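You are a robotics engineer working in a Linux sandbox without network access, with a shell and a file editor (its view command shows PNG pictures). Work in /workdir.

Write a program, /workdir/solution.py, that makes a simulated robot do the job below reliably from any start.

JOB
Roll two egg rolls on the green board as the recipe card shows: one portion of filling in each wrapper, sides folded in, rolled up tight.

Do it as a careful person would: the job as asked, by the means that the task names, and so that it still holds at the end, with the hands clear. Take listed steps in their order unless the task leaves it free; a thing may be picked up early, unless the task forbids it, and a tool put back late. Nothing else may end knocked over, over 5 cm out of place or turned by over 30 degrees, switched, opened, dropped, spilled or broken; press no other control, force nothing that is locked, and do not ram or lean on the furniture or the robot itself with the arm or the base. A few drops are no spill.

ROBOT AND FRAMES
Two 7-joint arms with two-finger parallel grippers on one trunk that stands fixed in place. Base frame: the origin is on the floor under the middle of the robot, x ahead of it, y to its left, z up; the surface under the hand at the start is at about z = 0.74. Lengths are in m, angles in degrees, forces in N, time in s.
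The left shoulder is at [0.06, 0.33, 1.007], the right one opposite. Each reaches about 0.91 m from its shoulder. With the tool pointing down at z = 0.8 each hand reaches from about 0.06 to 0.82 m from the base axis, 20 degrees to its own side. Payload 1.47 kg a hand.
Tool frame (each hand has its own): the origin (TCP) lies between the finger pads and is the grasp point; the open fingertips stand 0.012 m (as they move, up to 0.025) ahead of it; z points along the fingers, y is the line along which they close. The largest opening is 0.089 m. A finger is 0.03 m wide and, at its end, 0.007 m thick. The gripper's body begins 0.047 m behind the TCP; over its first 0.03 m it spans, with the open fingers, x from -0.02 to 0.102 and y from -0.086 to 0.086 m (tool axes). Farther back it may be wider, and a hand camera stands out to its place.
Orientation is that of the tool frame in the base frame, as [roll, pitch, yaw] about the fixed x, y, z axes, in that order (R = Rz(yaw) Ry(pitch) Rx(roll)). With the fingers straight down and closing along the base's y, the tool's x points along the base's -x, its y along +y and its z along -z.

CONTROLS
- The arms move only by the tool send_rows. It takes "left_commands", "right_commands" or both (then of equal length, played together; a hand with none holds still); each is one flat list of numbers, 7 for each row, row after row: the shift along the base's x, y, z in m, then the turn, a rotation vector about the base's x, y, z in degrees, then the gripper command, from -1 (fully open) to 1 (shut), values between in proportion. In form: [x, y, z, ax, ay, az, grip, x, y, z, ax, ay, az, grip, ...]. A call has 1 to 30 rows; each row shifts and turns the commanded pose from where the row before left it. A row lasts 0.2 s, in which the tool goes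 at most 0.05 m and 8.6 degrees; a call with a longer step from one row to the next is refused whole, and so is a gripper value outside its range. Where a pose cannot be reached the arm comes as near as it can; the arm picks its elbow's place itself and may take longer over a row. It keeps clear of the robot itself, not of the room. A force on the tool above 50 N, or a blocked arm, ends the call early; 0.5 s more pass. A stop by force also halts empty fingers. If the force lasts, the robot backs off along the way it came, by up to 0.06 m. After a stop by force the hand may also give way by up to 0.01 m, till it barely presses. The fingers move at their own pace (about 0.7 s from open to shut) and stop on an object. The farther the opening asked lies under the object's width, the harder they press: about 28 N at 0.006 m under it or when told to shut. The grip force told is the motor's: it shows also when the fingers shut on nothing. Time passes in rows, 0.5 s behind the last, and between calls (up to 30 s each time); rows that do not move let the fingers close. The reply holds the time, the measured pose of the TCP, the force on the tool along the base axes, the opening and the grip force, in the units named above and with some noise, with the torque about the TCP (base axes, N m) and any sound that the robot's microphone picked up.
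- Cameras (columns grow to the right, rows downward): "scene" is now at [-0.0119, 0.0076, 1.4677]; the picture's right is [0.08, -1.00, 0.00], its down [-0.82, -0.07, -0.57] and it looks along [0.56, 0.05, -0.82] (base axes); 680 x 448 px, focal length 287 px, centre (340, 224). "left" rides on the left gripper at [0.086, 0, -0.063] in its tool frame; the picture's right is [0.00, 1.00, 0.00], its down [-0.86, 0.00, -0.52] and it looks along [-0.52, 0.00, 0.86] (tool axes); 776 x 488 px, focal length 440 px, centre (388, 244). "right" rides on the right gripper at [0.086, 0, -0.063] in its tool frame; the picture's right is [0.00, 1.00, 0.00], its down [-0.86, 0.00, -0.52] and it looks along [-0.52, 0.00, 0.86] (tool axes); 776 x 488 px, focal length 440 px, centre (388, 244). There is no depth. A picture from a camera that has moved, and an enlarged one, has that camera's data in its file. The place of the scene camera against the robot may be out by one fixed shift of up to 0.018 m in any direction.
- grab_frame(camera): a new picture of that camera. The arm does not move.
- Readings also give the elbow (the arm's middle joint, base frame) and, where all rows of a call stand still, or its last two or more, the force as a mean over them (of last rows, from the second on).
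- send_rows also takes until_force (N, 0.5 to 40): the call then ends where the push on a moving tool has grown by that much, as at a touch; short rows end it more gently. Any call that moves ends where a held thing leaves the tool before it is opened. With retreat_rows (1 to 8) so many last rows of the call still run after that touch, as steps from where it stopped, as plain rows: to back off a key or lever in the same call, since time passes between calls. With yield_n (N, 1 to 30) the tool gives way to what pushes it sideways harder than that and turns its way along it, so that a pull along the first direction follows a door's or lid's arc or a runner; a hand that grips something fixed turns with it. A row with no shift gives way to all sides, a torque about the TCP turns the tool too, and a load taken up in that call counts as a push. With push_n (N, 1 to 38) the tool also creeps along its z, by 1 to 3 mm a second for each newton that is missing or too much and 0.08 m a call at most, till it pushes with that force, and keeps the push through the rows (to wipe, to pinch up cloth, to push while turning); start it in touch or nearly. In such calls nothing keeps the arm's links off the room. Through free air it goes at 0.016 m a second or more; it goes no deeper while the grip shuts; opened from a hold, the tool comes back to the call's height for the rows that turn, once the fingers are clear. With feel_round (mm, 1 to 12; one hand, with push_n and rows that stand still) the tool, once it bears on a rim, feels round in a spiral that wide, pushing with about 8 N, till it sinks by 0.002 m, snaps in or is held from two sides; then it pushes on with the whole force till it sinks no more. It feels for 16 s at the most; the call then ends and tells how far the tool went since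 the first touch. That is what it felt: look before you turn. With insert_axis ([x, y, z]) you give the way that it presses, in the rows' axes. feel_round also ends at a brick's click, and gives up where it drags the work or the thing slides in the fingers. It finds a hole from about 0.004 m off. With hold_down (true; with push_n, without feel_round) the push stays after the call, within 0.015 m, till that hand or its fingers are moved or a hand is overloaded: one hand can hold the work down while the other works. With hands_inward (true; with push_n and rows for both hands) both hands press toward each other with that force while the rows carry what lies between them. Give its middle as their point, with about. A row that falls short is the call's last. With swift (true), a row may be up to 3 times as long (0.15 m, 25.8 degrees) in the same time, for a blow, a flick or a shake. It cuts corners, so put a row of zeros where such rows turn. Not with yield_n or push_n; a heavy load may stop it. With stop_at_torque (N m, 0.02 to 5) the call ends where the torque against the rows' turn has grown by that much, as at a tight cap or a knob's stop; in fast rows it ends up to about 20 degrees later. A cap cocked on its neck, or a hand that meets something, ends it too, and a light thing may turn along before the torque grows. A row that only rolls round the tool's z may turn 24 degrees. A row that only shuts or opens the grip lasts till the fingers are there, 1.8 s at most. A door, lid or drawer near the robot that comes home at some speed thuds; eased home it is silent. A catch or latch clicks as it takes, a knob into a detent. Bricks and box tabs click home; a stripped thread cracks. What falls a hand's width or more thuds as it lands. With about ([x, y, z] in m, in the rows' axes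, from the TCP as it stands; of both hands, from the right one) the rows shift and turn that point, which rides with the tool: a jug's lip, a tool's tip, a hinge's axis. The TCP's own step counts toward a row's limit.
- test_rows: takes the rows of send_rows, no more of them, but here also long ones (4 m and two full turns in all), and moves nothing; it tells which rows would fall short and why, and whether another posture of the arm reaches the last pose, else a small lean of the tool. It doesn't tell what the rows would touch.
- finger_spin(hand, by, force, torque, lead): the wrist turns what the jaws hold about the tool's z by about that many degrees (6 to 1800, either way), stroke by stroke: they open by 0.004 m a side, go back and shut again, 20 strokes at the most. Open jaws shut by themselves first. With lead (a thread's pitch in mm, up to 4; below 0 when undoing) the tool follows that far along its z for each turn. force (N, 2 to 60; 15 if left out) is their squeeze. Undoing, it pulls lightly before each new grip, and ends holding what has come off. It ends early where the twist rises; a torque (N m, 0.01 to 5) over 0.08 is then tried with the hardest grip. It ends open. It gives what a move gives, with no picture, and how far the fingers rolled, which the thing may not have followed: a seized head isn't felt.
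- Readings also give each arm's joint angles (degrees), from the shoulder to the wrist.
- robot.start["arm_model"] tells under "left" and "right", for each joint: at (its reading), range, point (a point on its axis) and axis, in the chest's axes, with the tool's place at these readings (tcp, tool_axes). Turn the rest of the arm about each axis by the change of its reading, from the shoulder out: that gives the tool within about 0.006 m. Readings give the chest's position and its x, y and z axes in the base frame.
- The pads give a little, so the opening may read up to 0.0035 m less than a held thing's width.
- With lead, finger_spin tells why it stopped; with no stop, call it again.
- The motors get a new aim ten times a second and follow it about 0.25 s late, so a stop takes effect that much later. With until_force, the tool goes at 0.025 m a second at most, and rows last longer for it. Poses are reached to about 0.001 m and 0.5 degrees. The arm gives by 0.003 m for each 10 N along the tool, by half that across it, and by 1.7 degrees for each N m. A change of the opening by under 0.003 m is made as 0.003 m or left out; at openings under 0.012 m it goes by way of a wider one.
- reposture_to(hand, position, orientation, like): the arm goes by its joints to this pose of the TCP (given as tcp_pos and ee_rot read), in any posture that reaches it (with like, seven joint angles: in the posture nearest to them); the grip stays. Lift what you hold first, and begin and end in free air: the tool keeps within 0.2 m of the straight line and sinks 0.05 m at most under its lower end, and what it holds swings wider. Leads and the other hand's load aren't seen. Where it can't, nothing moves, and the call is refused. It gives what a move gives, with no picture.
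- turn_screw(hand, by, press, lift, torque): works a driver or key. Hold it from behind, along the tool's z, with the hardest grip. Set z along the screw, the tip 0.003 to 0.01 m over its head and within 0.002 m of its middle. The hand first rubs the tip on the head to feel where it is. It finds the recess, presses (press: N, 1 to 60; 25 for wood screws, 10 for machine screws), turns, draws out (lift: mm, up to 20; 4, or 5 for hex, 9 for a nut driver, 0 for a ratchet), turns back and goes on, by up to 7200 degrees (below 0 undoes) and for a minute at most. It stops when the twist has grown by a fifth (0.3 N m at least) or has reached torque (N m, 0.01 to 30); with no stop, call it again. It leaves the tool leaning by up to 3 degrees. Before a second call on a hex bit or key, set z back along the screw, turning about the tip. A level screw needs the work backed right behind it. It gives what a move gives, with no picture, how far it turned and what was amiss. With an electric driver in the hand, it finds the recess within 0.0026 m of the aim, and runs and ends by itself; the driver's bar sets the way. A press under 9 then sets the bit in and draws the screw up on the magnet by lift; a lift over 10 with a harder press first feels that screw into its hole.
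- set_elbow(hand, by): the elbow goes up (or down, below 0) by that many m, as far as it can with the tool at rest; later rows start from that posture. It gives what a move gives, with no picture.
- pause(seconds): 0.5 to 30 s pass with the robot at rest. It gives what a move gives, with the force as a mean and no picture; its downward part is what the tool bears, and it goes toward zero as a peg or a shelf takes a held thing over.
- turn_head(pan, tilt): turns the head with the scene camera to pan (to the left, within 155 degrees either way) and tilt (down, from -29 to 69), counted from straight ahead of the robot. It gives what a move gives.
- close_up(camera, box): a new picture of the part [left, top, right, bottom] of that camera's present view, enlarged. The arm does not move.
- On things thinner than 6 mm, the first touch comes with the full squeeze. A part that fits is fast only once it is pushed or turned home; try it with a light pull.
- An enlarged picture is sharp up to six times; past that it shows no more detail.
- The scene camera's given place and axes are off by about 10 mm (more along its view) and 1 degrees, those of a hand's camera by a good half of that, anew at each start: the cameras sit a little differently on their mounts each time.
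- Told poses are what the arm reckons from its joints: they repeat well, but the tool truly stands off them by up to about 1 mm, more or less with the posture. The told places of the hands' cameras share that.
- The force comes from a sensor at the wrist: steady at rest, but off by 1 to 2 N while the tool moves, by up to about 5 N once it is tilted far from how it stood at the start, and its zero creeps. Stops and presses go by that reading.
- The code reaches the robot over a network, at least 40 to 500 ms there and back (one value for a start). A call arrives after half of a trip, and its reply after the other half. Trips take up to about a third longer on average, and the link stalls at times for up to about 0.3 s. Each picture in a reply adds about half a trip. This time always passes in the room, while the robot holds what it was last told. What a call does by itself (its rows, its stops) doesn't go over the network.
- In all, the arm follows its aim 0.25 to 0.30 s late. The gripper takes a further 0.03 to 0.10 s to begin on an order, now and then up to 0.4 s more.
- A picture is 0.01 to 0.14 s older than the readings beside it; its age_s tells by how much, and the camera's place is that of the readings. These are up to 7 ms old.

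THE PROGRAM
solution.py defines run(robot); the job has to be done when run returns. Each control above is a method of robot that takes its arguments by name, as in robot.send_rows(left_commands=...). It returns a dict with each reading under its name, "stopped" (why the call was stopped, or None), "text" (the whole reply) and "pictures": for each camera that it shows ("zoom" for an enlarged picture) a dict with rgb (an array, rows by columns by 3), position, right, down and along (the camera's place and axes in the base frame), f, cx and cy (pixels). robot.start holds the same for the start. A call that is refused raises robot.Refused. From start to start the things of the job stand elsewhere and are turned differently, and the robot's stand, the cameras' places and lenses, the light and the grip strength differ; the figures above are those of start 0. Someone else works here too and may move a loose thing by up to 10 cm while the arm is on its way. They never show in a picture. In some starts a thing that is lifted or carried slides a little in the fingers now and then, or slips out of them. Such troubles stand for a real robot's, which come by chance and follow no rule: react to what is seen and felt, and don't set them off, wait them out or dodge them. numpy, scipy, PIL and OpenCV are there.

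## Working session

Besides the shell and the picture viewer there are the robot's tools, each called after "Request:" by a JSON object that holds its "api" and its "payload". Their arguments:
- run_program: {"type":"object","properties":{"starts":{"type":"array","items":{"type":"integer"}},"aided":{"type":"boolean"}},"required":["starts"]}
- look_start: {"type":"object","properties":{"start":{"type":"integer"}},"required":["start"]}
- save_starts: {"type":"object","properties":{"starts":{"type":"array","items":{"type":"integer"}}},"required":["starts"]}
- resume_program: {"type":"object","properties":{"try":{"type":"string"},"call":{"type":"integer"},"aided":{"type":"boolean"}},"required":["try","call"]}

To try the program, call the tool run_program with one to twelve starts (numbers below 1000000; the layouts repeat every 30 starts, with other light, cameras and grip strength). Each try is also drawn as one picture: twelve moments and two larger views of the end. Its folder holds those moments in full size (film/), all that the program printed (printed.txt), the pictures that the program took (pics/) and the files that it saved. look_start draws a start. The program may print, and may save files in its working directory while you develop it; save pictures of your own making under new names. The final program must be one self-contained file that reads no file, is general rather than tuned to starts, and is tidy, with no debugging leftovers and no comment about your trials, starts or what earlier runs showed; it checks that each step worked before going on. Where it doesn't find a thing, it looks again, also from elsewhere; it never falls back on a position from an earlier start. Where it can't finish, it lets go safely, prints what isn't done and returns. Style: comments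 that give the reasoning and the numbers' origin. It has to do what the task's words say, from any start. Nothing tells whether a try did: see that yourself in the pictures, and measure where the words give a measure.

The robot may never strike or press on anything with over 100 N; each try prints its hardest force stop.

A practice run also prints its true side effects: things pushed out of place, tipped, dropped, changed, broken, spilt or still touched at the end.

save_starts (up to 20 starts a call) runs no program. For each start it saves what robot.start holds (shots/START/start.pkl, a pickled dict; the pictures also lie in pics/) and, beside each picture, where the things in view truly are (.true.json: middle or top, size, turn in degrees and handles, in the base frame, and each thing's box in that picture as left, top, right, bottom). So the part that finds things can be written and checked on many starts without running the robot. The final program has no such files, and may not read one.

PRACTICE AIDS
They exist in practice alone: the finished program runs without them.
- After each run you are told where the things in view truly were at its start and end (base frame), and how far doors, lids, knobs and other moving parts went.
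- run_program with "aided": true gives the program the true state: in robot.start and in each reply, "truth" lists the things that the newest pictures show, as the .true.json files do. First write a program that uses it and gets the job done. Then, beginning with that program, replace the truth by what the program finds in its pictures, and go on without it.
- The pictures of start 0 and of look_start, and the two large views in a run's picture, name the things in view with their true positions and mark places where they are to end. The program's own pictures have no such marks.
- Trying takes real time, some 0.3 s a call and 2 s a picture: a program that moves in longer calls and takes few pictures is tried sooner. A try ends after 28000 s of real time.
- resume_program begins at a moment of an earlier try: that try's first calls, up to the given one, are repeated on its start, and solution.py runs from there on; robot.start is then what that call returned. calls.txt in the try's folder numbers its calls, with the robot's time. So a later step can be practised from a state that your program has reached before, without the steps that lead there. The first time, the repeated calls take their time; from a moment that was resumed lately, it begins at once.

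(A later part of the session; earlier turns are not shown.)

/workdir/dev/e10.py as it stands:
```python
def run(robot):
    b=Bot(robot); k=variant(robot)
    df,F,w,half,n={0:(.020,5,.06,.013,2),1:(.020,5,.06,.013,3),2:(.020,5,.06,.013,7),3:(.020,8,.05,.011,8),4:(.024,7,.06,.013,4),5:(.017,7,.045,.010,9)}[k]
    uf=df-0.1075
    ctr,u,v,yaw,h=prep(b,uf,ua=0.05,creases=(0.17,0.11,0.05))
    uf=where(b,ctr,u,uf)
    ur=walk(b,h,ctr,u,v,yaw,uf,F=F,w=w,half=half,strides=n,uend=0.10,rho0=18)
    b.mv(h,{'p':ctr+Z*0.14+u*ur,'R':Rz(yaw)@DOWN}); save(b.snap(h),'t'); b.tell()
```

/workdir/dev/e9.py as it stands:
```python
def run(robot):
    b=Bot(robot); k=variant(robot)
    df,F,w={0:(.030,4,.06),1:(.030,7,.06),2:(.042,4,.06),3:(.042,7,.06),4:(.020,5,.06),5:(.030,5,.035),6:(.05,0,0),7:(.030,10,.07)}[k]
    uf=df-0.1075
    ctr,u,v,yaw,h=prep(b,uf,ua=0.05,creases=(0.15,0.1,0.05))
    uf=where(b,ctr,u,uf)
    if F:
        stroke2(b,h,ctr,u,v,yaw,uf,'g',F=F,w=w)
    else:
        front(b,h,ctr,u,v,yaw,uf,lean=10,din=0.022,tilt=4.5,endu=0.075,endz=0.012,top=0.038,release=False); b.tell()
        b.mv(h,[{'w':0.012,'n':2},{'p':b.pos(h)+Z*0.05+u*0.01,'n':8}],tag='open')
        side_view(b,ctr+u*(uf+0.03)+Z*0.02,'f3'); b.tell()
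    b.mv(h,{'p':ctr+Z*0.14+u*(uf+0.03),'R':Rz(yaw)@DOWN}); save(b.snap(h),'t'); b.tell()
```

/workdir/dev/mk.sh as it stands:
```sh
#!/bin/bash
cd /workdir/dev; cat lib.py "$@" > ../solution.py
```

```bash
cd /workdir/dev2; sed -n 420,820p main.py
```

```text
                # Later legs begin with a row at rest, which keeps the lagging arm from cutting corners.
                poses += [tuple(a + (b - a) * t for a, b in zip(start, end))
                          for t in np.linspace(0, 1, count + 1)[len(poses) == 1:]]
            stopped = self.send(self.steps_through(poses[1:]))
            target, angles, _ = poses[-1]
            self.angles = min((pose[1] for pose in poses), key=self.turn_to)
            if stopped and LET_GO not in stopped:
                raise GiveUp(f'the {self.side} arm met something: {stopped}')
            if not stopped and np.linalg.norm(target - self.pos) < 0.004 and self.turn_to(angles) < 3:
                self.angles = angles
                return
        raise GiveUp(f'the {self.side} arm does not reach {np.round(target, 3)}')

    def move(self, target, angles=None, opening=None, step=0.04):
        """Go straight to a pose; what is left out stays as it is."""
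        leg = (target, np.array(self.angles if angles is None else angles, float),
               self.opening if opening is None else opening, step)
        self.follow(lambda: [leg])

    def grip(self, *openings):
        """Stand still and go through these openings, one a row."""
        self.send([(np.zeros(3), np.zeros(3), opening) for opening in openings])

    def touch(self, depth, force):
        """Sink by depth at the most, till the push grows by force; tells whether it did."""
        floor = self.pos[2] - depth
        for _ in range(3):
            depth = self.pos[2] - floor
            # A stop takes effect a row late, so the rows are short: 2 mm.
            count = max(int(np.ceil(depth / 0.002)), 1)
            stopped = self.send([(-UP * depth / count, np.zeros(3), self.opening)] * count, until_force=force)
            if not stopped or LET_GO not in stopped:
                break
        return stopped is not None

    def press(self, force, shift=np.zeros(3), turn=0.0, rows=3, opening=None):
        """Shift and turn (about the vertical) in so many rows while pushing straight down."""
        openings = np.linspace(self.opening, self.opening if opening is None else opening, rows + 1)[1:]
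        self.push_through([(shift / rows, UP * turn / rows, width) for width in openings], force)
        self.angles = self.angles + [turn, 0, 0]

    def push_through(self, steps, force):
        """Play steps while pushing straight down; after a harmless stop, go on with the next row."""
        while steps:
            stopped = self.send(steps[:30], push_n=float(force), insert_axis=[0, 0, -1])
            if stopped and LET_GO not in stopped:
                raise GiveUp(f'the {self.side} arm met something: {stopped}')
            row = re.search(r'row (\d+)', stopped or '')
            steps = steps[max(int(row[1]), 1) if row else 30:]

    def travel(self, target, angles, opening=WIDEST, safe_z=TABLE_Z + 0.11):
        """Up, across and down, so that the fingers clear all that lies on the table."""
        angles = np.array(angles, float)
        if (angles[1] < -45) != self.level:
            self.change_posture()

        def route():
            legs = []
            if np.linalg.norm((target - self.pos)[:2]) > 0.004 or self.turn_to(angles) > 3:
                if self.pos[2] < safe_z - 0.005:
                    legs.append((np.r_[self.pos[:2], safe_z], self.angles, self.opening, 0.03))
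                legs.append((np.r_[target[:2], max(target[2], safe_z)], angles, opening, 0.04))
            return legs + [(target, angles, opening, 0.02)]

        self.follow(route)

    def change_posture(self):
        """Go from fingers down to fingers ahead or back, in the free room in front of the robot."""
        porch, ahead = np.array([0.35, 0.0, TABLE_Z + 0.21]), np.array([0.0, -72.0, 0.0])
        self.travel(porch, ahead if self.level else (0, 0, 0), safe_z=TABLE_Z + 0.15)
        if self.level:
            self.move(porch, (0, 0, 0))
        # Left to itself the arm would hang its wrist into the table or swing its elbow back into the
        # head's mast. The level posture has both on top, and rows keep them there.
        elif not self.reposture(porch, ahead, LEVEL_POSTURE):
            self.move(porch, ahead)
        self.level = not self.level

    def reposture(self, target, angles, joints):
        """Go by the joints to a pose, in the posture nearest to joints; tells whether it could."""
        orientation = Rotation.from_matrix(attitude(angles)).as_euler('xyz', degrees=True)
        try:
            self.reading = self.robot.reposture_to(hand=self.side, position=target.tolist(),
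                                                   orientation=orientation.tolist(), like=joints)
        except self.robot.Refused:
            return False
        self.angles = np.array(angles, float)
        return True

    def park(self):
        """Go out of the head's view and the other arm's way."""
        if self.parked:
            return
        # Things are only ever held low over the table, so this is the place to let go of them.
        if self.opening < 0.04:
            self.grip(0.045, 0.045)
        place = np.array([0.27, 0.53 * self.sign, TABLE_Z + 0.28])
        try:
            self.travel(place, (0, 0, 0), safe_z=TABLE_Z + 0.17)
        except GiveUp:
            if not self.reposture(place, (0, 0, 0), PARKED_POSTURE):
                raise
        self.parked, self.level = True, False

    def look(self, eye=None, angles=None):
        """A view from here, or with the camera at eye."""
        if eye is not None:
            self.travel(eye - attitude(angles) @ (CAMERA_IN_TOOL + self.mount[:3] @ CAMERA_AXES), angles)
        return View(self.robot.grab_frame(camera=self.side)['pictures'][self.side], self.mount)

    def look_at_sheet(self, frame, yaw=None):
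        """A view from 0.3 over frame, which takes in a whole wrapper between and beyond the fingers."""
        yaw = frame.yaw if yaw is None else yaw
        return self.look(Frame(frame.origin, yaw).at(u=0.06, z=0.3), (yaw, -15, 0))


# ---------------------------------------------------------------- the job

class Cook:
    """The recipe. Wrapper 0 is the right one, wrapper 1 the left."""

    def __init__(self, robot):
        self.robot = robot
        self.hands = [Hand(robot, 'left'), Hand(robot, 'right')]
        self.board = None
        self.table = HEAD_PLAN  # where the head's plan truly lies
        self.sheets = {}        # frames of the flat wrappers
        self.placed = {}        # fillings that lie where they belong
        self.leads = []         # places where other fillings were seen
        self.searches = itertools.cycle([(self.overview, 0), (self.survey, -0.02), (self.survey, 0.1),
                                         (self.overview, 1), (self.overview, 2), (self.overview, 3)])
        self.packets = {}       # the folded wrappers as last seen
        self.index = 0          # the wrapper being folded or rolled

    def note(self, what, **things):
        pass

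    def use(self, hand):
        """One hand works at a time; the other is parked."""
        for other in self.hands:
            if other is not hand:
                other.park()
        return hand

    def nearest_hand(self, point):
        return min(self.hands, key=lambda hand: np.linalg.norm(point - hand.shoulder))

    # -- finding the board and the wrappers

    def head_view(self, aim):
        """A view from the head, turned one of four ways (0: as it stands), with both hands out of the way."""
        self.use(None)
        if aim:
            self.robot.turn_head(pan=(0, -25, 25)[aim - 1], tilt=52)
        view = View(self.robot.grab_frame(camera='scene')['pictures']['scene'])
        view.shift(HEAD_PLAN, self.table)
        return view

    def overview(self, aim):
        """Plan of the table from the head."""
        return Plan(self.head_view(aim), HEAD_PLAN, (0.42, 0.65))

    def survey(self, ahead):
        """Plan, from the right hand, of the table beyond the board's right end."""
        spot = self.board.moved(ahead, -0.4)
        return Plan(self.use(self.hands[1]).look_at_sheet(spot), spot, (0.25, 0.3))

    def find_board(self, wanted):
        """Find the board with the head, and on it the flat wrappers that are wanted."""
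        for plan in map(self.overview, range(4)):
            # Beside two wrappers of 46000 cells each, 56000 cells of the board show.
            for green in blobs(plan.board, 20000)[:1]:
                board, size = plan.rectangle(green)
                patches = blobs(morph(hull(green) & ~green, cv2.MORPH_OPEN, 15), 30000)
                frames = [plan.rectangle(patch)[0] for patch in patches]
                sheets = {int(board.local(f.origin)[1] > 0): Frame(f.origin, nearest_turn(f.yaw, board.yaw, 90))
                          for f in frames}
                if np.abs(size / (2 * BOARD_HALF) - 1).max() < 0.15 and all(index in sheets for index in wanted):
                    self.board = board
                    self.sheets.update({index: sheets[index] for index in wanted})
                    self.leads = self.free_fillings(plan, board)
                    return
        raise GiveUp('the green board with its wrappers is not in sight')

    def check_board(self, view):
        """Find the board anew if a hand's view shows that someone has moved it."""
        plan = Plan(view, self.board, BOARD_HALF + 0.08)
        beyond = np.maximum(np.abs(plan.u) - BOARD_HALF[0], np.abs(plan.v) - BOARD_HALF[1])
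        # Its side faces may show up to their height beyond its outline. 2000 cells more are a strip of 0.01.
        wrong = (plan.board & (beyond > BOARD_THICK)) | (plan.wood & ~hull(plan.board) & (beyond < -BOARD_THICK))
        if (wrong & plan.lit).sum() > 2000:
            self.note('moved', old=self.board.origin, count=(wrong & plan.lit).sum())
            self.find_board([])
            self.note('moved', new=self.board.origin)

    def put_sheet(self, index, frame):
        """Take a wrapper's place from a hand camera. While it lies as at first, it gives the board's to 2 mm."""
        self.sheets[index] = frame
        board = frame.moved(v=(0.5 - index) * SHEET_PITCH)
        if board.gap_to(self.board) < 0.02:
            self.board = board

    def correct_head(self, told, true):
        """The head, which may be out by 0.05, has put at told what lies at true. Shift all that it sees."""
        self.table, self.board = self.table.carried(told, true), self.board.carried(told, true)
        self.sheets = {index: frame.carried(told, true) for index, frame in self.sheets.items()}
        self.leads = [frame.carried(told, true) for frame in self.leads]

    def calibrate(self, hand, index):
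        """Find how the hand's camera sits: its error turns with the hand, and the wrapper does not."""
        guess = self.sheets[index]
        for attempt in range(4):
            way = guess.origin - hand.shoulder
            bearing = np.degrees(np.arctan2(way[1], way[0]))
            views = [self.use(hand).look_at_sheet(guess, bearing + turn) for turn in (-75, 0, 75)]
            found = [sheet_outline(view, guess) for view in views]
            if all(found):
                frame, mount, miss = fit_square(views, [pixels for _, pixels in found], found[1][0])
                # A pixel spans 0.7 mm here.
                if miss < 0.0012:
                    hand.mount = mount
                    self.note('calibrated', hand=hand, frame=frame, miss=miss)
                    self.correct_head(self.sheets[index], frame)
                    self.put_sheet(index, frame)
                    return
            # The next views are aimed by these and by the head in turn.
            if any(found) and attempt % 2 == 0:
                guess = next(filter(None, found))[0]
            else:
                self.find_board([index])
                guess = self.sheets[index]
        raise GiveUp(f'the {hand.side} camera does not make out a wrapper')

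    def view_sheet(self, hand, index):
        """A view of a wrapper that is not yet rolled."""
        view = self.use(hand).look_at_sheet(self.sheets[index])
        self.check_board(view)
        return view

    def measure_sheet(self, hand, index):
        """Find a flat wrapper's place anew; returns the view."""
        for _ in range(3):
            view = self.view_sheet(hand, index)
            found = sheet_outline(view, self.sheets[index])
            if found:
                frame, _, miss = fit_square([view], [found[1]], found[0], hand.mount)
                if miss < 0.002:
                    self.put_sheet(index, frame)
                    self.note('sheet', frame=frame, miss=miss)
                    return view
            self.find_board([index])
        raise GiveUp('the wrapper does not lie flat and in sight')

    # -- step 1: filling near the front

    def floor_under(self, point):
        """Height of what a filling lies on there: a wrapper, or the dish."""
        return BOARD_Z + SHEET_THICK if (np.abs(self.board.local(point)) < BOARD_HALF).all() else DISH_Z

    def free_fillings(self, plan, near):
        """The fillings in a plan that are in reach and not yet in place, the nearest to a frame first."""
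        found = [f for f in plan.fillings() if all(f.gap_to(other) > 0.05 for other in self.placed.values())
                 and any(hand.reaches(f.origin) for hand in self.hands)]
        return sorted(found, key=near.gap_to)

    def next_lead(self):
        """A place where a filling was seen. With none left, the head and the right hand search in turn."""
        for _ in range(7):
            if self.leads:
                return self.leads.pop(0)
            search, where = next(self.searches)
            self.leads = self.free_fillings(search(where), self.board)
        raise GiveUp('no filling is in sight')

    def look_for_strays(self):
        """A filling is not where it should be: what the head sees now goes before the older leads."""
        seen = self.free_fillings(self.overview(0), self.board)
        self.leads = seen + [old for old in self.leads if all(old.gap_to(new) > 0.04 for new in seen)]

    @staticmethod
    def grip_angles(hand, frame):
        """Fingers across a filling; of the two ways round, that with the camera toward the other arm."""
        return nearest_turn(frame.yaw + 90, -60 * hand.sign, 180), 0, 0

    def hover(self, hand, filling):
        """Go over the filling nearest to this one's place; returns it as seen from there, or None."""
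        self.use(hand)
        for _ in range(3):
            floor = self.floor_under(filling.origin)
            hand.travel(np.r_[filling.origin[:2], floor + 0.11], self.grip_angles(hand, filling))
            below = Frame(np.r_[filling.origin[:2], floor + FILLING_HEIGHT / 2], filling.yaw)
            # The plan is wide enough for a filling that someone has moved by 0.1.
            found = self.free_fillings(Plan(hand.look(), below, (0.16, 0.16)), below)
            if not found:
                self.look_for_strays()
                break
            filling = found[0]
            self.note('filling', frame=filling)
            # Only from nearly straight above does the filling's own height not shift it.
            if filling.gap_to(below) < 0.03:
                return filling
            if not hand.reaches(filling.origin):
                self.leads.insert(0, filling)
                break
        return None

    def grasp(self, hand, filling, firmly):
        """Take the filling across its middle; tells whether the fingers feel it."""
        floor, angles = self.floor_under(filling.origin), self.grip_angles(hand, filling)
        # An opening of 0.048 leaves 0.01 a side, and fits between two fillings in the dish.
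        hand.move(tcp_for(filling.at(z=0.025), angles, 0.048), angles, 0.048)
        # The tips grow by 2 mm as they shut, so they stop 4 mm over the floor.
        if hand.touch(hand.tip[2] - floor - 0.004, 1.5):
            hand.move(hand.pos + 0.002 * UP)
        # If they stopped far higher, they stand on something.
        if hand.tip[2] < floor + 0.014:
            # The jaws' least steps, of 3 mm, push the filling to their middle without rolling it over.
            hand.grip(0.04, 0.0365, 0.0333, 0.0301)
            # It dents from 7 N on, and jaws that are held up 1 mm short of their aim squeeze with 20 N. So
            # they shut in one go, from 2 mm under its width on and narrower each time, till they just feel it.
            # The narrowest openings are for a filling that stands on edge.
            for opening in np.arange(0.027, 0.0205, -0.0007):
                hand.grip(opening + 0.008)
                hand.grip(opening)
                self.note('grip', hand=hand)
                # A hard squeeze eases off as the filling gives, so it is read again.
                if hand.read('grasp_force') > 4:
                    hand.grip(opening, opening)
                if hand.read('grasp_force') > (1.05 if firmly else 0.65):
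                    return True
        hand.grip(0.045)
        return False

    def carry(self, hand, filling, goal, firmly):
        """Take the filling to goal. It goes low, so that a slip does no harm; the next look shows one."""
        if self.grasp(hand, filling, firmly):
            over_floor = hand.tip[2] - self.floor_under(hand.tip)
            angles = np.array(self.grip_angles(hand, goal))
            down = tcp_for(goal.at(z=SHEET_THICK + over_floor + 0.0005), angles, hand.opening)
            # This just clears the dish's rim and another filling.
            high = down[2] + 0.032
            hand.follow(lambda: [(np.r_[hand.pos[:2], high], hand.angles, hand.opening, 0.015),
                                 (np.r_[down[:2], high], angles, hand.opening, 0.025)])
            hand.touch(hand.pos[2] - down[2], 2.5)
            hand.grip(0.032, 0.038, 0.045)
        hand.move(hand.pos + 0.06 * UP, step=0.02)

    def fetch(self, goal, viewer, firmly):
        """Follow the leads to a filling and carry it to goal, by way of the other wrapper if need be."""
        for _ in range(8):
            lead = self.next_lead()
            hand = min((hand for hand in self.hands if hand.reaches(lead.origin)),
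                       key=lambda hand: (not hand.reaches(goal.origin), hand is not viewer))
            filling = self.hover(hand, lead)
            if filling is None:
                continue
            # Should the carry fail, the filling is most likely still here.
            self.leads.insert(0, filling)
            if hand.reaches(goal.origin):
                self.carry(hand, filling, goal, firmly)
                return
            if self.placed:
                break
            # Only the other hand reaches the goal: set the filling down where both do.
            relay = goal.moved(v=hand.sign * SHEET_PITCH)
            self.carry(hand, filling, relay, firmly)
            self.leads.insert(0, relay)
        raise GiveUp('no filling can be brought to the wrapper')

    def fill(self, index):
        """See to it that one filling lies across the wrapper near its front; returns the last view."""
        def on_sheet(filling):
            return np.abs(self.sheets[index].local(filling.origin)).max() < SHEET / 2 + 0.02

        self.placed.pop(index, None)
        mended = 0
        for attempt in range(12):
            viewer = self.nearest_hand(self.sheets[index].origin)
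            view = self.measure_sheet(viewer, index)
            goal = self.sheets[index].moved(u=FRONT_GAP - SHEET / 2)
            plan = Plan(view, self.sheets[index].moved(z=SHEET_THICK + FILLING_HEIGHT / 2), (0.2, 0.2))
            lying = [f for f in self.free_fillings(plan, goal) if on_sheet(f)]
            if lying:
                self.leads = [f for f in self.leads if not on_sheet(f)]
                off, skew = goal.local(lying[0].origin), nearest_turn(lying[0].yaw - goal.yaw, 0, 180)
                self.note('placed', frame=lying[0], off=off, skew=skew)
                # The folds leave 7 mm at each end, and this slanting view errs by 3 mm. Each new grip
                # may dent the filling, so the bar drops.
                if max(*np.abs(off) / 0.005, abs(skew) / 4) < 1 + 0.3 * mended:
                    self.placed[index] = lying[0]
                    return view
                mended += 1
                self.leads = lying + self.leads
            elif attempt:
                self.look_for_strays()
            self.fetch(goal, viewer, firmly=attempt > 1 and not lying)
        raise GiveUp('the filling would not stay in its place')

    # -- step 2: fold both sides in

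    def pinch_and_fold(self, hand, edge, side, gap, inside):
```

```bash
cd /workdir/dev2; sed -n 820,1200p main.py
```

```text
    def pinch_and_fold(self, hand, edge, side, gap, inside):
        """Fold in a side (1 left, -1 right) whose edge is at that frame, gap from the middle line.

        One finger stands on the wrapper, by inside from the edge, the other on the board beside it. As
        they shut, the wrapper buckles up between them. Tells whether they held it.
        """
        out = side * edge.v
        opening = 0.034
        # Leaning by 2 degrees lifts the inner finger by about the wrapper's thickness.
        angles = np.array([edge.yaw, 0, -side * 2])
        hand.travel(tcp_for(edge.at(v=side * (opening / 2 - inside), z=0.008), angles, opening), angles, opening)
        hand.touch(0.012, 2)
        hand.press(4, rows=2)
        # The hand moves inward as it shuts, so that the inner finger stands still and holds the wrapper.
        hand.press(4, -out * (opening - 0.008) / 2, rows=4, opening=0.008)
        hand.press(4, rows=1, opening=0.0)
        self.note('pinch', hand=hand)
        # A doubled wrapper reads as 0.003, empty fingers as 0.
        held = hand.read('width') > 0.0015
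        if held:
            # The edge goes over in an arc to 0.02 short of the middle line and 0.02 over the board, from
            # where it falls. The arc is lower than the flap is wide, so the wrapper is not lifted.
            start = hand.tip
            across = gap - 0.02 + (start - edge.origin) @ out
            arc, whole = [], 0.8 * np.pi
            for part in np.arange(1, 11) / 10:
                inward = across * (1 - np.cos(part * whole)) / (1 - np.cos(whole))
                tip = start - out * inward + UP * 0.035 * np.sin(part * whole)
                leaning = angles + [0, 0, side * 25 * part]
                arc.append((tcp_for(tip, leaning, 0.01), leaning, 0.0))
            hand.send(hand.steps_through(arc))
            hand.angles = arc[-1][1]
        # Opening just a little and drawing back along the fingers leaves the flap as it lies.
        hand.grip(0.016, 0.016)
        hand.move(hand.pos - 0.04 * hand.rot[:, 2], step=0.014)
        return held

    def fold_side(self, hand, view, index, side):
        """Fold one side till it lies in along its whole length; returns the last view."""
        # Less than 0.017 of wrapper does not buckle; far more leaves a lip that springs back.
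        inside = 0.0205
        for _ in range(6):
            sheet, gaps = side_gaps(view, self.sheets[index], side)
            self.sheets[index] = sheet
            still_open = STATIONS[gaps > FOLDED_HALF + 0.02]
            if len(still_open) < 2:
                return view
            # Held just beyond the filling, the flap comes over both that and the tail.
            u = -0.04 if still_open[0] < -0.055 and still_open[-1] > -0.025 else np.median(still_open)
            beside = np.abs(STATIONS - u) < 0.035
            gap, flare = np.median(gaps[np.abs(STATIONS - u) < 0.015]), slope(STATIONS[beside], gaps[beside])
            edge = sheet.moved(u, side * gap, side * np.degrees(np.arctan(flare)))
            if not self.pinch_and_fold(hand, edge, side, gap, inside):
                inside += 0.002
            view = self.view_sheet(hand, index)
        raise GiveUp('a side would not stay folded in')

    def fold_sides(self, index):
        """Make sure of the filling, fold both sides over it and set the folds; returns the packet."""
        view = self.fill(index)
        hand = self.use(self.nearest_hand(self.sheets[index].origin))
        for side in (-1, 1):
            view = self.fold_side(hand, view, index, side)
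        packet = self.packet_in(view, self.sheets[index].moved(u=-SHEET / 2), SHEET)
        # The flaps stand up over the filling and blur the near end; the far edge is sharp.
        packet.frame, packet.length = packet.frame.moved(u=packet.length - SHEET), SHEET
        # Open folds would be a step for the roll to climb. One finger presses beside each fold, in three
        # places that leave little more than a finger's width between them.
        for u in (0.185, 0.143, 0.1):
            self.press_tail(hand, packet.frame.moved(u, packet.tail_off * u / SHEET), 0.085, 8)
        return packet

    def press_tail(self, hand, spot, opening, force):
        """Set both fingertips on the flat part of a packet. Leaning the hand adds 3 mm of reach a degree."""
        excess = np.linalg.norm((spot.origin - hand.shoulder)[:2]) - REACH
        angles = (spot.yaw, -np.clip(excess / 0.003, 0, 30), 0)
        hand.travel(tcp_for(spot.at(z=0.018), angles, opening), angles, opening, safe_z=CLEAR_Z)
        hand.touch(0.02, 2.5)
        hand.press(force)

    def packet_in(self, view, guess, length):
        packet = Packet(view, guess, length)
        self.note('packet', packet=packet)
        if packet.length > SHEET + 0.03 or abs(packet.frame.yaw - self.board.yaw) > 55:
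            raise GiveUp('the wrapper is out of shape')
        self.packets[self.index] = packet
        return packet

    # -- steps 3 and 4: front edge over, roll; tight, seam down

    def look_at_packet(self, hand, packet):
        """Measure the packet from over its near end, again if that is not where it was thought to be."""
        for _ in range(6):
            guess = packet.frame
            view = self.use(hand).look(guess.at(u=0.015, z=0.25), (guess.yaw, -50, 0))
            self.check_board(view)
            try:
                packet = self.packet_in(view, guess, packet.length)
            except GiveUp:
                # The head sees the whole table, if too coarsely to work by.
                self.note('ask head')
                packet = self.packet_in(self.head_view(0), guess, packet.length)
                continue
            u, v = guess.local(packet.frame.origin)
            # Beyond these bounds the view slants, or a finger may hide a part of the outline.
            if -0.018 < u < 0.05 and abs(v) < 0.03:
                return packet
        raise GiveUp('the wrapper is out of sight')

    def far_corner(self, packet):
        """How far ahead of the board's middle the tail reaches."""
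        return self.board.local(packet.frame.at(packet.length, np.array([-FOLDED_HALF, FOLDED_HALF])))[:, 0].max()

    def overhangs(self, frame):
        """Whether the near end of a packet at frame is so far out that the filling would tilt off the board."""
        near, aside = self.board.local(frame.origin)
        return near < -0.15 or abs(aside) > 0.215

    def cramped(self, packet):
        """Whether the packet hangs over the board's edge, or the next stroke could take the roll over it."""
        return self.overhangs(packet.frame) or self.far_corner(packet) > (0.132 if packet.length > 0.185 else 0.1)

    def strain(self, hand, frame, length):
        """By how far the wrist would leave its free room in rolling a packet up from frame."""
        wrist = frame.at(np.linspace(0, length + 0.04, 4) - WRIST_BEHIND)
        own, other = [np.linalg.norm((wrist - h.shoulder)[:, :2], axis=1) for h in self.hands[::hand.sign]]
        # The elbow folds to 0.28 and stretches to 0.61, and the other shoulder needs 0.22. The wrist's
        # joints stay within their range while the line of rolling passes 0.2 inward of the own shoulder.
        inward = hand.sign * frame.local(hand.shoulder)[1]
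        return max(0.28 - own.min(), own.max() - 0.61, 0.22 - other.min(), 0.2 - inward,
                   3 * (NEAREST_X - frame.origin[0]), 0)

    def lane(self, packet):
        """The hand to roll with, and the nearest place and heading on the board at which it can."""
        # A packet's middle line keeps 0.08 from the board's ends. The right one is rolled first, and keeps
        # off the flat left wrapper; the farther left the board lies, the more room it has to leave.
        room = (-0.18, 0.185 if self.index else np.clip(-0.04 - self.board.origin[1], -0.165, -0.115))
        others = [corner for index, other in self.packets.items() if index != self.index for corner in other.corners()]
        frame, length = packet.frame, packet.length
        # The tail creeps ahead in rolling, so it should end 0.06 short of the board's far edge.
        tails = (min(self.far_corner(packet), 0.08), 0.08, 0.095, 0.11, 0.12)
        choices = []
        for far, v, turn in itertools.product(tails, np.arange(*room, 0.01), range(-30, 31, 3)):
            end = self.board.moved(far - FOLDED_HALF * abs(np.sin(np.radians(turn))), v, turn)
            goal = end.moved(u=-length)
            near, aside = self.board.local(goal.origin)
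            within = near > -0.143 and room[0] - 0.005 < aside < room[1]
            # The gripper is 0.086 wide each way.
            if within and all(abs(goal.local(corner)[1]) > 0.1 for corner in others):
                way = goal.gap_to(frame) + np.linalg.norm(end.origin - frame.at(length))
                # Room for the arm counts most, then room for the tail, then the way to slide.
                cost = way + 0.003 * abs(turn) + 10 * max(far - 0.08, 0)
                choices += [(cost + 20 * self.strain(hand, goal, length), hand, goal) for hand in self.hands]
        if not choices:
            raise GiveUp('there is no room on the board to roll it')
        return min(choices, key=lambda choice: choice[0])[1:]

    def slide(self, packet, goal):
        """Slide the packet to goal by its tail. Pads grip dough better than the board does: 3 N take it along."""
        frame, opening = packet.frame, 0.07
        # The fingers take hold beyond the roll, short of the far edge, and 0.015 within the board.
        holds = np.linspace(0.058, packet.length - 0.012, 30)
        tips = self.board.local(frame.at(holds[:, None], np.array([-0.5, 0.5]) * opening))
        outside = np.maximum(np.abs(tips) - BOARD_HALF + 0.015, 0).max((1, 2))
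        hold = holds[np.argmin(10 * outside + np.abs(holds - 0.1))]
        hand = self.use(self.nearest_hand((frame.at(hold) + goal.at(hold)) / 2))
        self.press_tail(hand, frame.moved(u=hold), opening, 3)
        shift, turn = goal.at(hold) - frame.at(hold), goal.yaw - frame.yaw
        hand.press(3, shift, turn, rows=int(max(np.linalg.norm(shift) / 0.006, abs(turn) / 1.5)) + 1)
        hand.move(hand.pos + 0.03 * UP, step=0.008)
        packet.frame = goal

    def line_up(self, packet):
        """Bring the packet to where a hand can roll it; returns that hand and the packet."""
        for _ in range(4):
            roller, goal = self.lane(packet)
            self.note('lane', hand=roller, frame=goal, length=packet.length)
            self.slide(packet, goal)
            packet = self.look_at_packet(roller, packet)
            if not self.overhangs(packet.frame):
                return roller, packet
        raise GiveUp('the wrapper would not stay on the board')

    def come_down(self, hand, spot, angles, opening, aside=0.0):
        """Bring the fingertips' lower corners down to spot; returns what the force sensor reads in free air.

        With aside, the hand comes down that far to the left of spot, and only then moves in.
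        """
        # The fingers start wide, over the standing flaps, and gather them in on the way.
        beside = Frame(spot, angles[0]).at(v=aside)
        above = np.r_[beside[:2], BOARD_Z + 0.068]
        hand.travel(tcp_for(above, angles, WIDEST, -FINGER_HALF), angles, safe_z=CLEAR_Z)
        # With the hand level the sensor reads some newtons off.
        hand.grip(WIDEST, WIDEST, WIDEST)
        free = hand.read('contact_force')
        self.note('free', hand=hand)
        if aside:
            hand.move(tcp_for(beside, angles, WIDEST, -FINGER_HALF), step=0.006)
        hand.move(tcp_for(spot, angles, opening, -FINGER_HALF), opening=opening, step=0.003 if aside else 0.006)
        return free

    def lay_flaps(self, hand, packet):
        """Press the flaps' front corners onto the lip, which lays the flaps down on the filling.

        Flaps that stand up are not caught under the roll: they stick out at its ends, or let it spring open.
        """
        # A flap that bares the filling to 0.028 from its middle leans outward, and a finger from above would fold
        # it out. That finger sweeps it in from the side, if the other flap lies well under the other finger.
        opening = 0.056
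        right, left = (0, 0) if packet.pink is None else np.abs(np.percentile(packet.pink[:, 1], [3, 97]))
        self.note('bare', right=round(right, 4), left=round(left, 4))
        leaning = max(left, right) > 0.028 and min(left, right) < 0.02
        aside = np.sign(left - right) * (WIDEST - opening) / 2 if leaning else 0.0
        # The tips come down 2.5 mm short of the filling, on the flaps' middles. With the fingers 20 degrees
        # down, the gripper's body stays over the board's level.
        spot = packet.frame.at(packet.core - 0.017, 0, 0.028)
        free = self.come_down(hand, spot, (packet.frame.yaw, -70, 0), opening, aside)
        hand.touch(0.02, 4)
        hand.press(12 + free[2])
        self.note('tuck', height=hand.height, force=hand.read('contact_force') - free)
        hand.move(hand.pos + 0.03 * UP - 0.01 * packet.frame.u, step=0.004)
        return self.look_at_packet(hand, packet)

    def stroke(self, hand, core, top, lead, advance, noses, pace, force):
        """Roll the packet, whose filling is at core, on by advance under the fingers' narrow sides.

        The tips come down to about top, by lead ahead of the filling's middle. noses: how far the
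        fingers point down at the start and at the end. pace: how far the roll goes in a row.
        Returns how far it was rolled, and how far it may have slid on the board meanwhile.
        """
        # The fingers bear near both ends of the filling, so that it rolls straight.
        opening = 0.065

        def pose(rolled):
            # The tip rides round with the roll till the finger's side is tangent, then unwinds from it.
            nose = np.radians(np.interp(rolled, [0, advance], noses))
            angles = np.array([core.yaw, np.degrees(nose) - 90, 0])
            turned = np.arcsin(lead / ROLL_RADIUS) + rolled / ROLL_RADIUS
            contact = min(turned, nose)
            unwound = ROLL_RADIUS * (turned - contact)
            tip = core.at(rolled + ROLL_RADIUS * np.sin(contact) + unwound * np.cos(nose), 0,
                          top + ROLL_RADIUS * (np.cos(contact) - 1) - unwound * np.sin(nose))
            return tcp_for(tip, angles, opening, -FINGER_HALF), angles, opening

        poses = [pose(rolled) for rolled in np.linspace(0, advance, int(advance / pace) + 2)]
        steps = hand.steps_through(poses[1:], poses[0])
        free = self.come_down(hand, core.at(lead, 0, top), poses[0][1], opening)
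        # Tips that sink lower than the filling is high have missed it. Under 0.02 the gripper's body
        # would meet the board.
        hand.touch(hand.height - 0.021, 2.5)
        on_top = hand.height > FILLING_HEIGHT
        if on_top:
            hand.press(force + free[2], rows=2)
        done, sliding, part = 0, False, max(round(0.02 / pace), 4)
        while on_top and done < len(steps):
            self.note('stroke', hand=hand, frame=core, height=hand.height)
            # After each part: dough slides on the board from 0.4 of the load on, an arm that lags is
            # stuck, and tips close to the board have lost the roll.
            push = hand.read('contact_force') - free
            sliding = done > 0 and -push @ core.u > 0.38 * max(push[2], 5)
            stuck = (poses[done][0] - hand.pos) @ core.u > 0.012
            if sliding or stuck or hand.height < (0.01 if done else 0.02):
                self.note('abort', done=done, sliding=sliding)
                break
            hand.push_through(steps[done:done + part], force + free[2])
            done = min(done + part, len(steps))
        self.note('stroke', hand=hand, frame=core, height=hand.height)
        # A slow lift lets the roll settle instead of springing back.
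        hand.angles = poses[done][1]
        hand.move(hand.pos + 0.016 * UP, step=0.002)
        return advance * done / len(steps), 0.015 * sliding

    def next_stroke(self, hand, packet, seam, bias, stalled):
        """The stroke that suits how much is rolled up. seam: how far the far edge is from the near end."""
        frame = packet.frame.moved(u=packet.core + bias)
        # 6 N on each finger make the wrapper hug the filling, and stay under the 7 N that would dent it.
        force = 12
        # Each half turn takes up 0.055 of the length. Under 8 degrees of nose the wrist nears the table;
        # far over 14 the fingers squeeze the filling out backward. The first two strokes go slowly, so
        # that the front edge has time to tuck under. 0.069 is all that the fingers' length allows.
        if packet.length > 0.185:
            return self.stroke(hand, frame, 0.036, -0.002, 0.065, (8, 15), 0.002, force)
        if packet.length > 0.135:
            return self.stroke(hand, frame, 0.048, 0, 0.069, (12, 14), 0.0025, force)
        # The roll stops just past the seam. Any farther, and that would come up behind and open.
        advance = np.clip(seam - packet.core + 0.004, 0.01, 0.069)
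        # A tight roll, which is a short one, has the filling's flat sides. Taken slowly and lightly it creeps
        # along the board instead of tipping over its edge. By now the layers spread a greater load.
        if CLOSED < packet.length < 0.096:
            return self.stroke(hand, frame, 0.048, -0.002, advance, (10, 14), 0.01, 24 if stalled else 19)
        return self.stroke(hand, frame, 0.048, -0.002, advance, (10, 14), 0.005, force)

    def roll_up(self, packet):
        """Roll till no tail is left and the seam is underneath; returns the hand that did it."""
        hand, packet = self.line_up(packet)
        seam, bias, finishing, mishaps = packet.length, 0.0, 0, 0
        flaps_down = stalled = False
        # Three strokes close a roll; the rest are for the seam and for a roll that springs back.
        for _ in range(14):
            try:
                # A packet that nears the board's edge is drawn back while there is enough tail to hold.
                if seam > CLOSED and (self.cramped(packet) or self.strain(hand, packet.frame, packet.length) > 0.07):
                    hand, packet = self.line_up(packet)
                    seam = packet.length
                if packet.length > 0.185 and not flaps_down:
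                    packet, flaps_down = self.lay_flaps(hand, packet), True
                rolled, slid = self.next_stroke(hand, packet, seam, bias, stalled)
            except GiveUp:
                mishaps += 1
                if mishaps > 2:
                    raise
                self.note('mishap')
                rolled, slid = 0, 0
            edge = packet.frame.at(seam)
            finishing += packet.length < CLOSED
            # The roll may stay or spring back, so the camera goes halfway.
            packet.frame, packet.length = packet.frame.moved(u=rolled / 2), packet.length - rolled / 2
            packet = self.look_at_packet(hand, packet)
            # Once the far edge is hidden under the roll, it is taken to lie where it last lay. It may have
            # slid unfelt, but a stroke takes up no more than 0.066.
            before, seam = seam, packet.length
            if packet.length < CLOSED:
                seam = min(max(packet.frame.local(edge)[0] + slid, before - 0.066), packet.length - 0.003)
            self.note('seam', seam=round(seam, 3))
            # Done when the roll rests on its seam, or keeps rocking back onto the strip just before it.
            if seam < packet.length / 2 + 0.014 or (finishing > 2 and packet.length < CLOSED):
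                return hand
            stalled = before - seam < 0.025 and packet.length > CLOSED
            # Fingers set too far back shove the roll at once; too far ahead, they lose it later.
            bias = np.clip(bias + (0.006 if rolled < 0.03 else -0.003), -0.005, 0.015) if stalled else 0.0
        raise GiveUp('the roll would not close')

    # -- the whole

    def work(self):
        self.find_board([0, 1])
        self.calibrate(self.hands[0], 1)
        self.calibrate(self.hands[1], 0)
        undone, rollers = {}, {}
        # The left wrapper is filled first, as its filling may have to go by way of the right one.
        try:
            self.fill(1)
        except GiveUp as trouble:
            undone[1] = trouble
        for index in sorted({0, 1} - set(undone)):
            self.index = index
            try:
                rollers[index] = self.roll_up(self.fold_sides(index))
            except GiveUp as trouble:
                undone[index] = trouble
        # The first roll has lain unwatched beside the work on the second.
        self.index = 0
        try:
            if 0 in rollers:
                packet = self.look_at_packet(rollers[0], self.packets[0])
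                if packet.length > CLOSED:
                    self.roll_up(packet)
        except GiveUp as trouble:
            undone[0] = trouble
        for index, trouble in undone.items():
            print(f'Not done: the {("right", "left")[index]} roll: {trouble}')

    def clear(self):
        """Let go and take both hands away, the one at work first."""
        for hand in sorted(self.hands, key=lambda hand: hand.pos[2]):
            try:
                hand.park()
            except GiveUp as trouble:
                print(f'Not done: moving clear: {trouble}')


def run(robot):
    cook = Cook(robot)
    try:
        cook.work()
    except GiveUp as trouble:
        print(f'Not done: both rolls: {trouble}')
    finally:
        cook.clear()
```

```bash
cd /workdir/dev2; cat mk.sh fin.sh r.py; echo ----; cat x_u.py; echo ----; cat e9.py; echo ---; cat e10.py; echo ---; cat q8.sh; ls /workdir /workdir/dev2
```

```text
#!/bin/bash
cd /workdir/dev2; cat main.py devlayer.py "$@" > ../solution.py; python3 -m pyflakes main.py 2>/dev/null; python3 -c "import ast;ast.parse(open('/workdir/solution.py').read())"
#!/bin/bash
cd /workdir/dev2; python3 - <<'PY'
s=open('main.py').read()
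s=s.replace("    def note(self, what, **things):\n        pass\n\n","")
s=''.join(l for l in s.splitlines(True) if 'self.note(' not in l)
compile(s,'solution.py','exec')
open('../solution.py','w').write(s)
PY
"""r.py RUN START PACKET exp.py : build a solution that resumes right after that packet picture."""
import sys,re,subprocess
run,start,name,exp=sys.argv[1:5]
L=open('/workdir/runs/%s_start%s/log.txt'%(run,start)).read().splitlines()
mounts=[eval(l.split('mount ')[1]) for l in L if l.startswith('calibrated')]
i=[k for k,l in enumerate(L) if l.startswith('packet') and ' %s '%name in l][0]
call=int(L[i].split('#')[1].split()[0])
side=[l for l in L[:i] if l.startswith('   .')][-1].split()[2]
length=float(re.search(r' L (\S+)',L[i])[1])
open('/tmp/res.py','w').write('''
class Resume(DevCook):
    def work(s):
        for h, m in zip(s.hands, %r): h.mount = np.array(m); h.parked = True
        h = s.hands[%d]; h.parked = False; h.level = True
        h.angles = Rotation.from_matrix(h.rot @ attitude((0, 0, 0))).as_euler('ZYX', degrees=True)
        eye = h.pos + h.rot @ CAMERA_IN_TOOL
        s.board = Frame(np.r_[eye[:2], BOARD_Z], h.angles[0]).moved(u=-0.05)
        s.tag = 'R'; log('==', 'R')
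        p = s.packet_in(h.look(), Frame(np.r_[eye[:2], BOARD_Z], h.angles[0]), %r)
        experiment(s, h, p)
COOK = Resume
'''%(mounts,side=='r',length)+open(exp).read()+'\nARGS = %r\n'%(sys.argv[5:],))
subprocess.run(['./mk.sh','/tmp/res.py'])
print('try %s_start%s call %d'%(run,start,call))
----
DevCook.watch = False
----
DevCook.check_board = lambda s, v: None
def experiment(s, h, p):
    s.watch = False
    b = [t for t in s.robot.start['truth'] + s.robot.truth if 'board' in t['name']][0]
    s.board = Frame(np.r_[b['centre'][:2], BOARD_Z], nearest_turn(b['yaw'] + 90, 0, 180))
    s.index = int(ARGS[0])
    real = s.line_up; first = [1]
    s.line_up = lambda packet: (h, packet) if first and first.pop() else real(packet)
    s.roll_up(p)
DevCook.clear = lambda s: None
---
DevCook.check_board = lambda s, v: None
def experiment(s, h, p):
    s.watch = False
    for force, pace in eval(ARGS[0]):
        log([t for t in s.robot.truth if 'pork' in t['name']])
        rolled, _ = s.stroke(h, p.frame.moved(u=p.core), 0.048, -0.002, np.clip(p.length - p.core + 0.004, 0.01, 0.069), (10, 14), pace, force)
        p.frame, p.length = p.frame.moved(u=rolled / 2), p.length - rolled / 2
        p = s.look_at_packet(h, p)
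    log([t for t in s.robot.truth if 'pork' in t['name']])
    if len(ARGS) > 1:
        free = s.come_down(h, p.frame.at(0.03, 0, 0.05), (p.frame.yaw, -80, 0), 0.065)
        h.touch(0.03, 2.5)
        for f in (20, 30, 36, 36):
            h.press(f, rows=8)
        h.move(h.pos + 0.016 * UP, step=0.002)
        p = s.look_at_packet(h, p)
        log([t for t in s.robot.truth if 'pork' in t['name']])
DevCook.clear = lambda s: None
---
#!/bin/bash
cd /workdir; d=$(ls -d runs/*_start* | sort | tail -1); echo $d; grep -v '^   \.' $d/log.txt | grep -v '^free' | cut -c1-150; cat $d/printed.txt
/workdir:
__pycache__
dev
dev2
pics
runs
shots
solution.py
start0

/workdir/dev2:
an.py
an2.py
bare.py
crop.py
devlayer.py
e1.py
e10.py
e2.py
e3.py
e4.py
e5.py
e6.py
e7.py
e8.py
e9.py
ears.py
ed.py
ends.py
f.sh
fin.sh
first.py
gr.py
k1.py
k10.py
k2.py
k3.py
k4.py
k5.py
k6.py
k7.py
k8.py
k9.py
main.py
main_v1.py
main_v10.py
main_v2.py
main_v3.py
main_v4.py
main_v5.py
main_v6.py
main_v7.py
main_v8.py
main_v9.py
mk.sh
pk.sh
q.sh
q8.sh
r.py
row.sh
rows.sh
shots.sh
side.py
states.py
states_gen.py
t1.py
t2.py
t3.py
t4.py
t5.py
third.py
undef.py
v.sh
x_a.py
x_b.py
x_c.py
x_d.py
x_f.py
x_g.py
x_grip.py
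x_grip2.py
x_k.py
x_p.py
x_r.py
x_t.py
x_u.py
```

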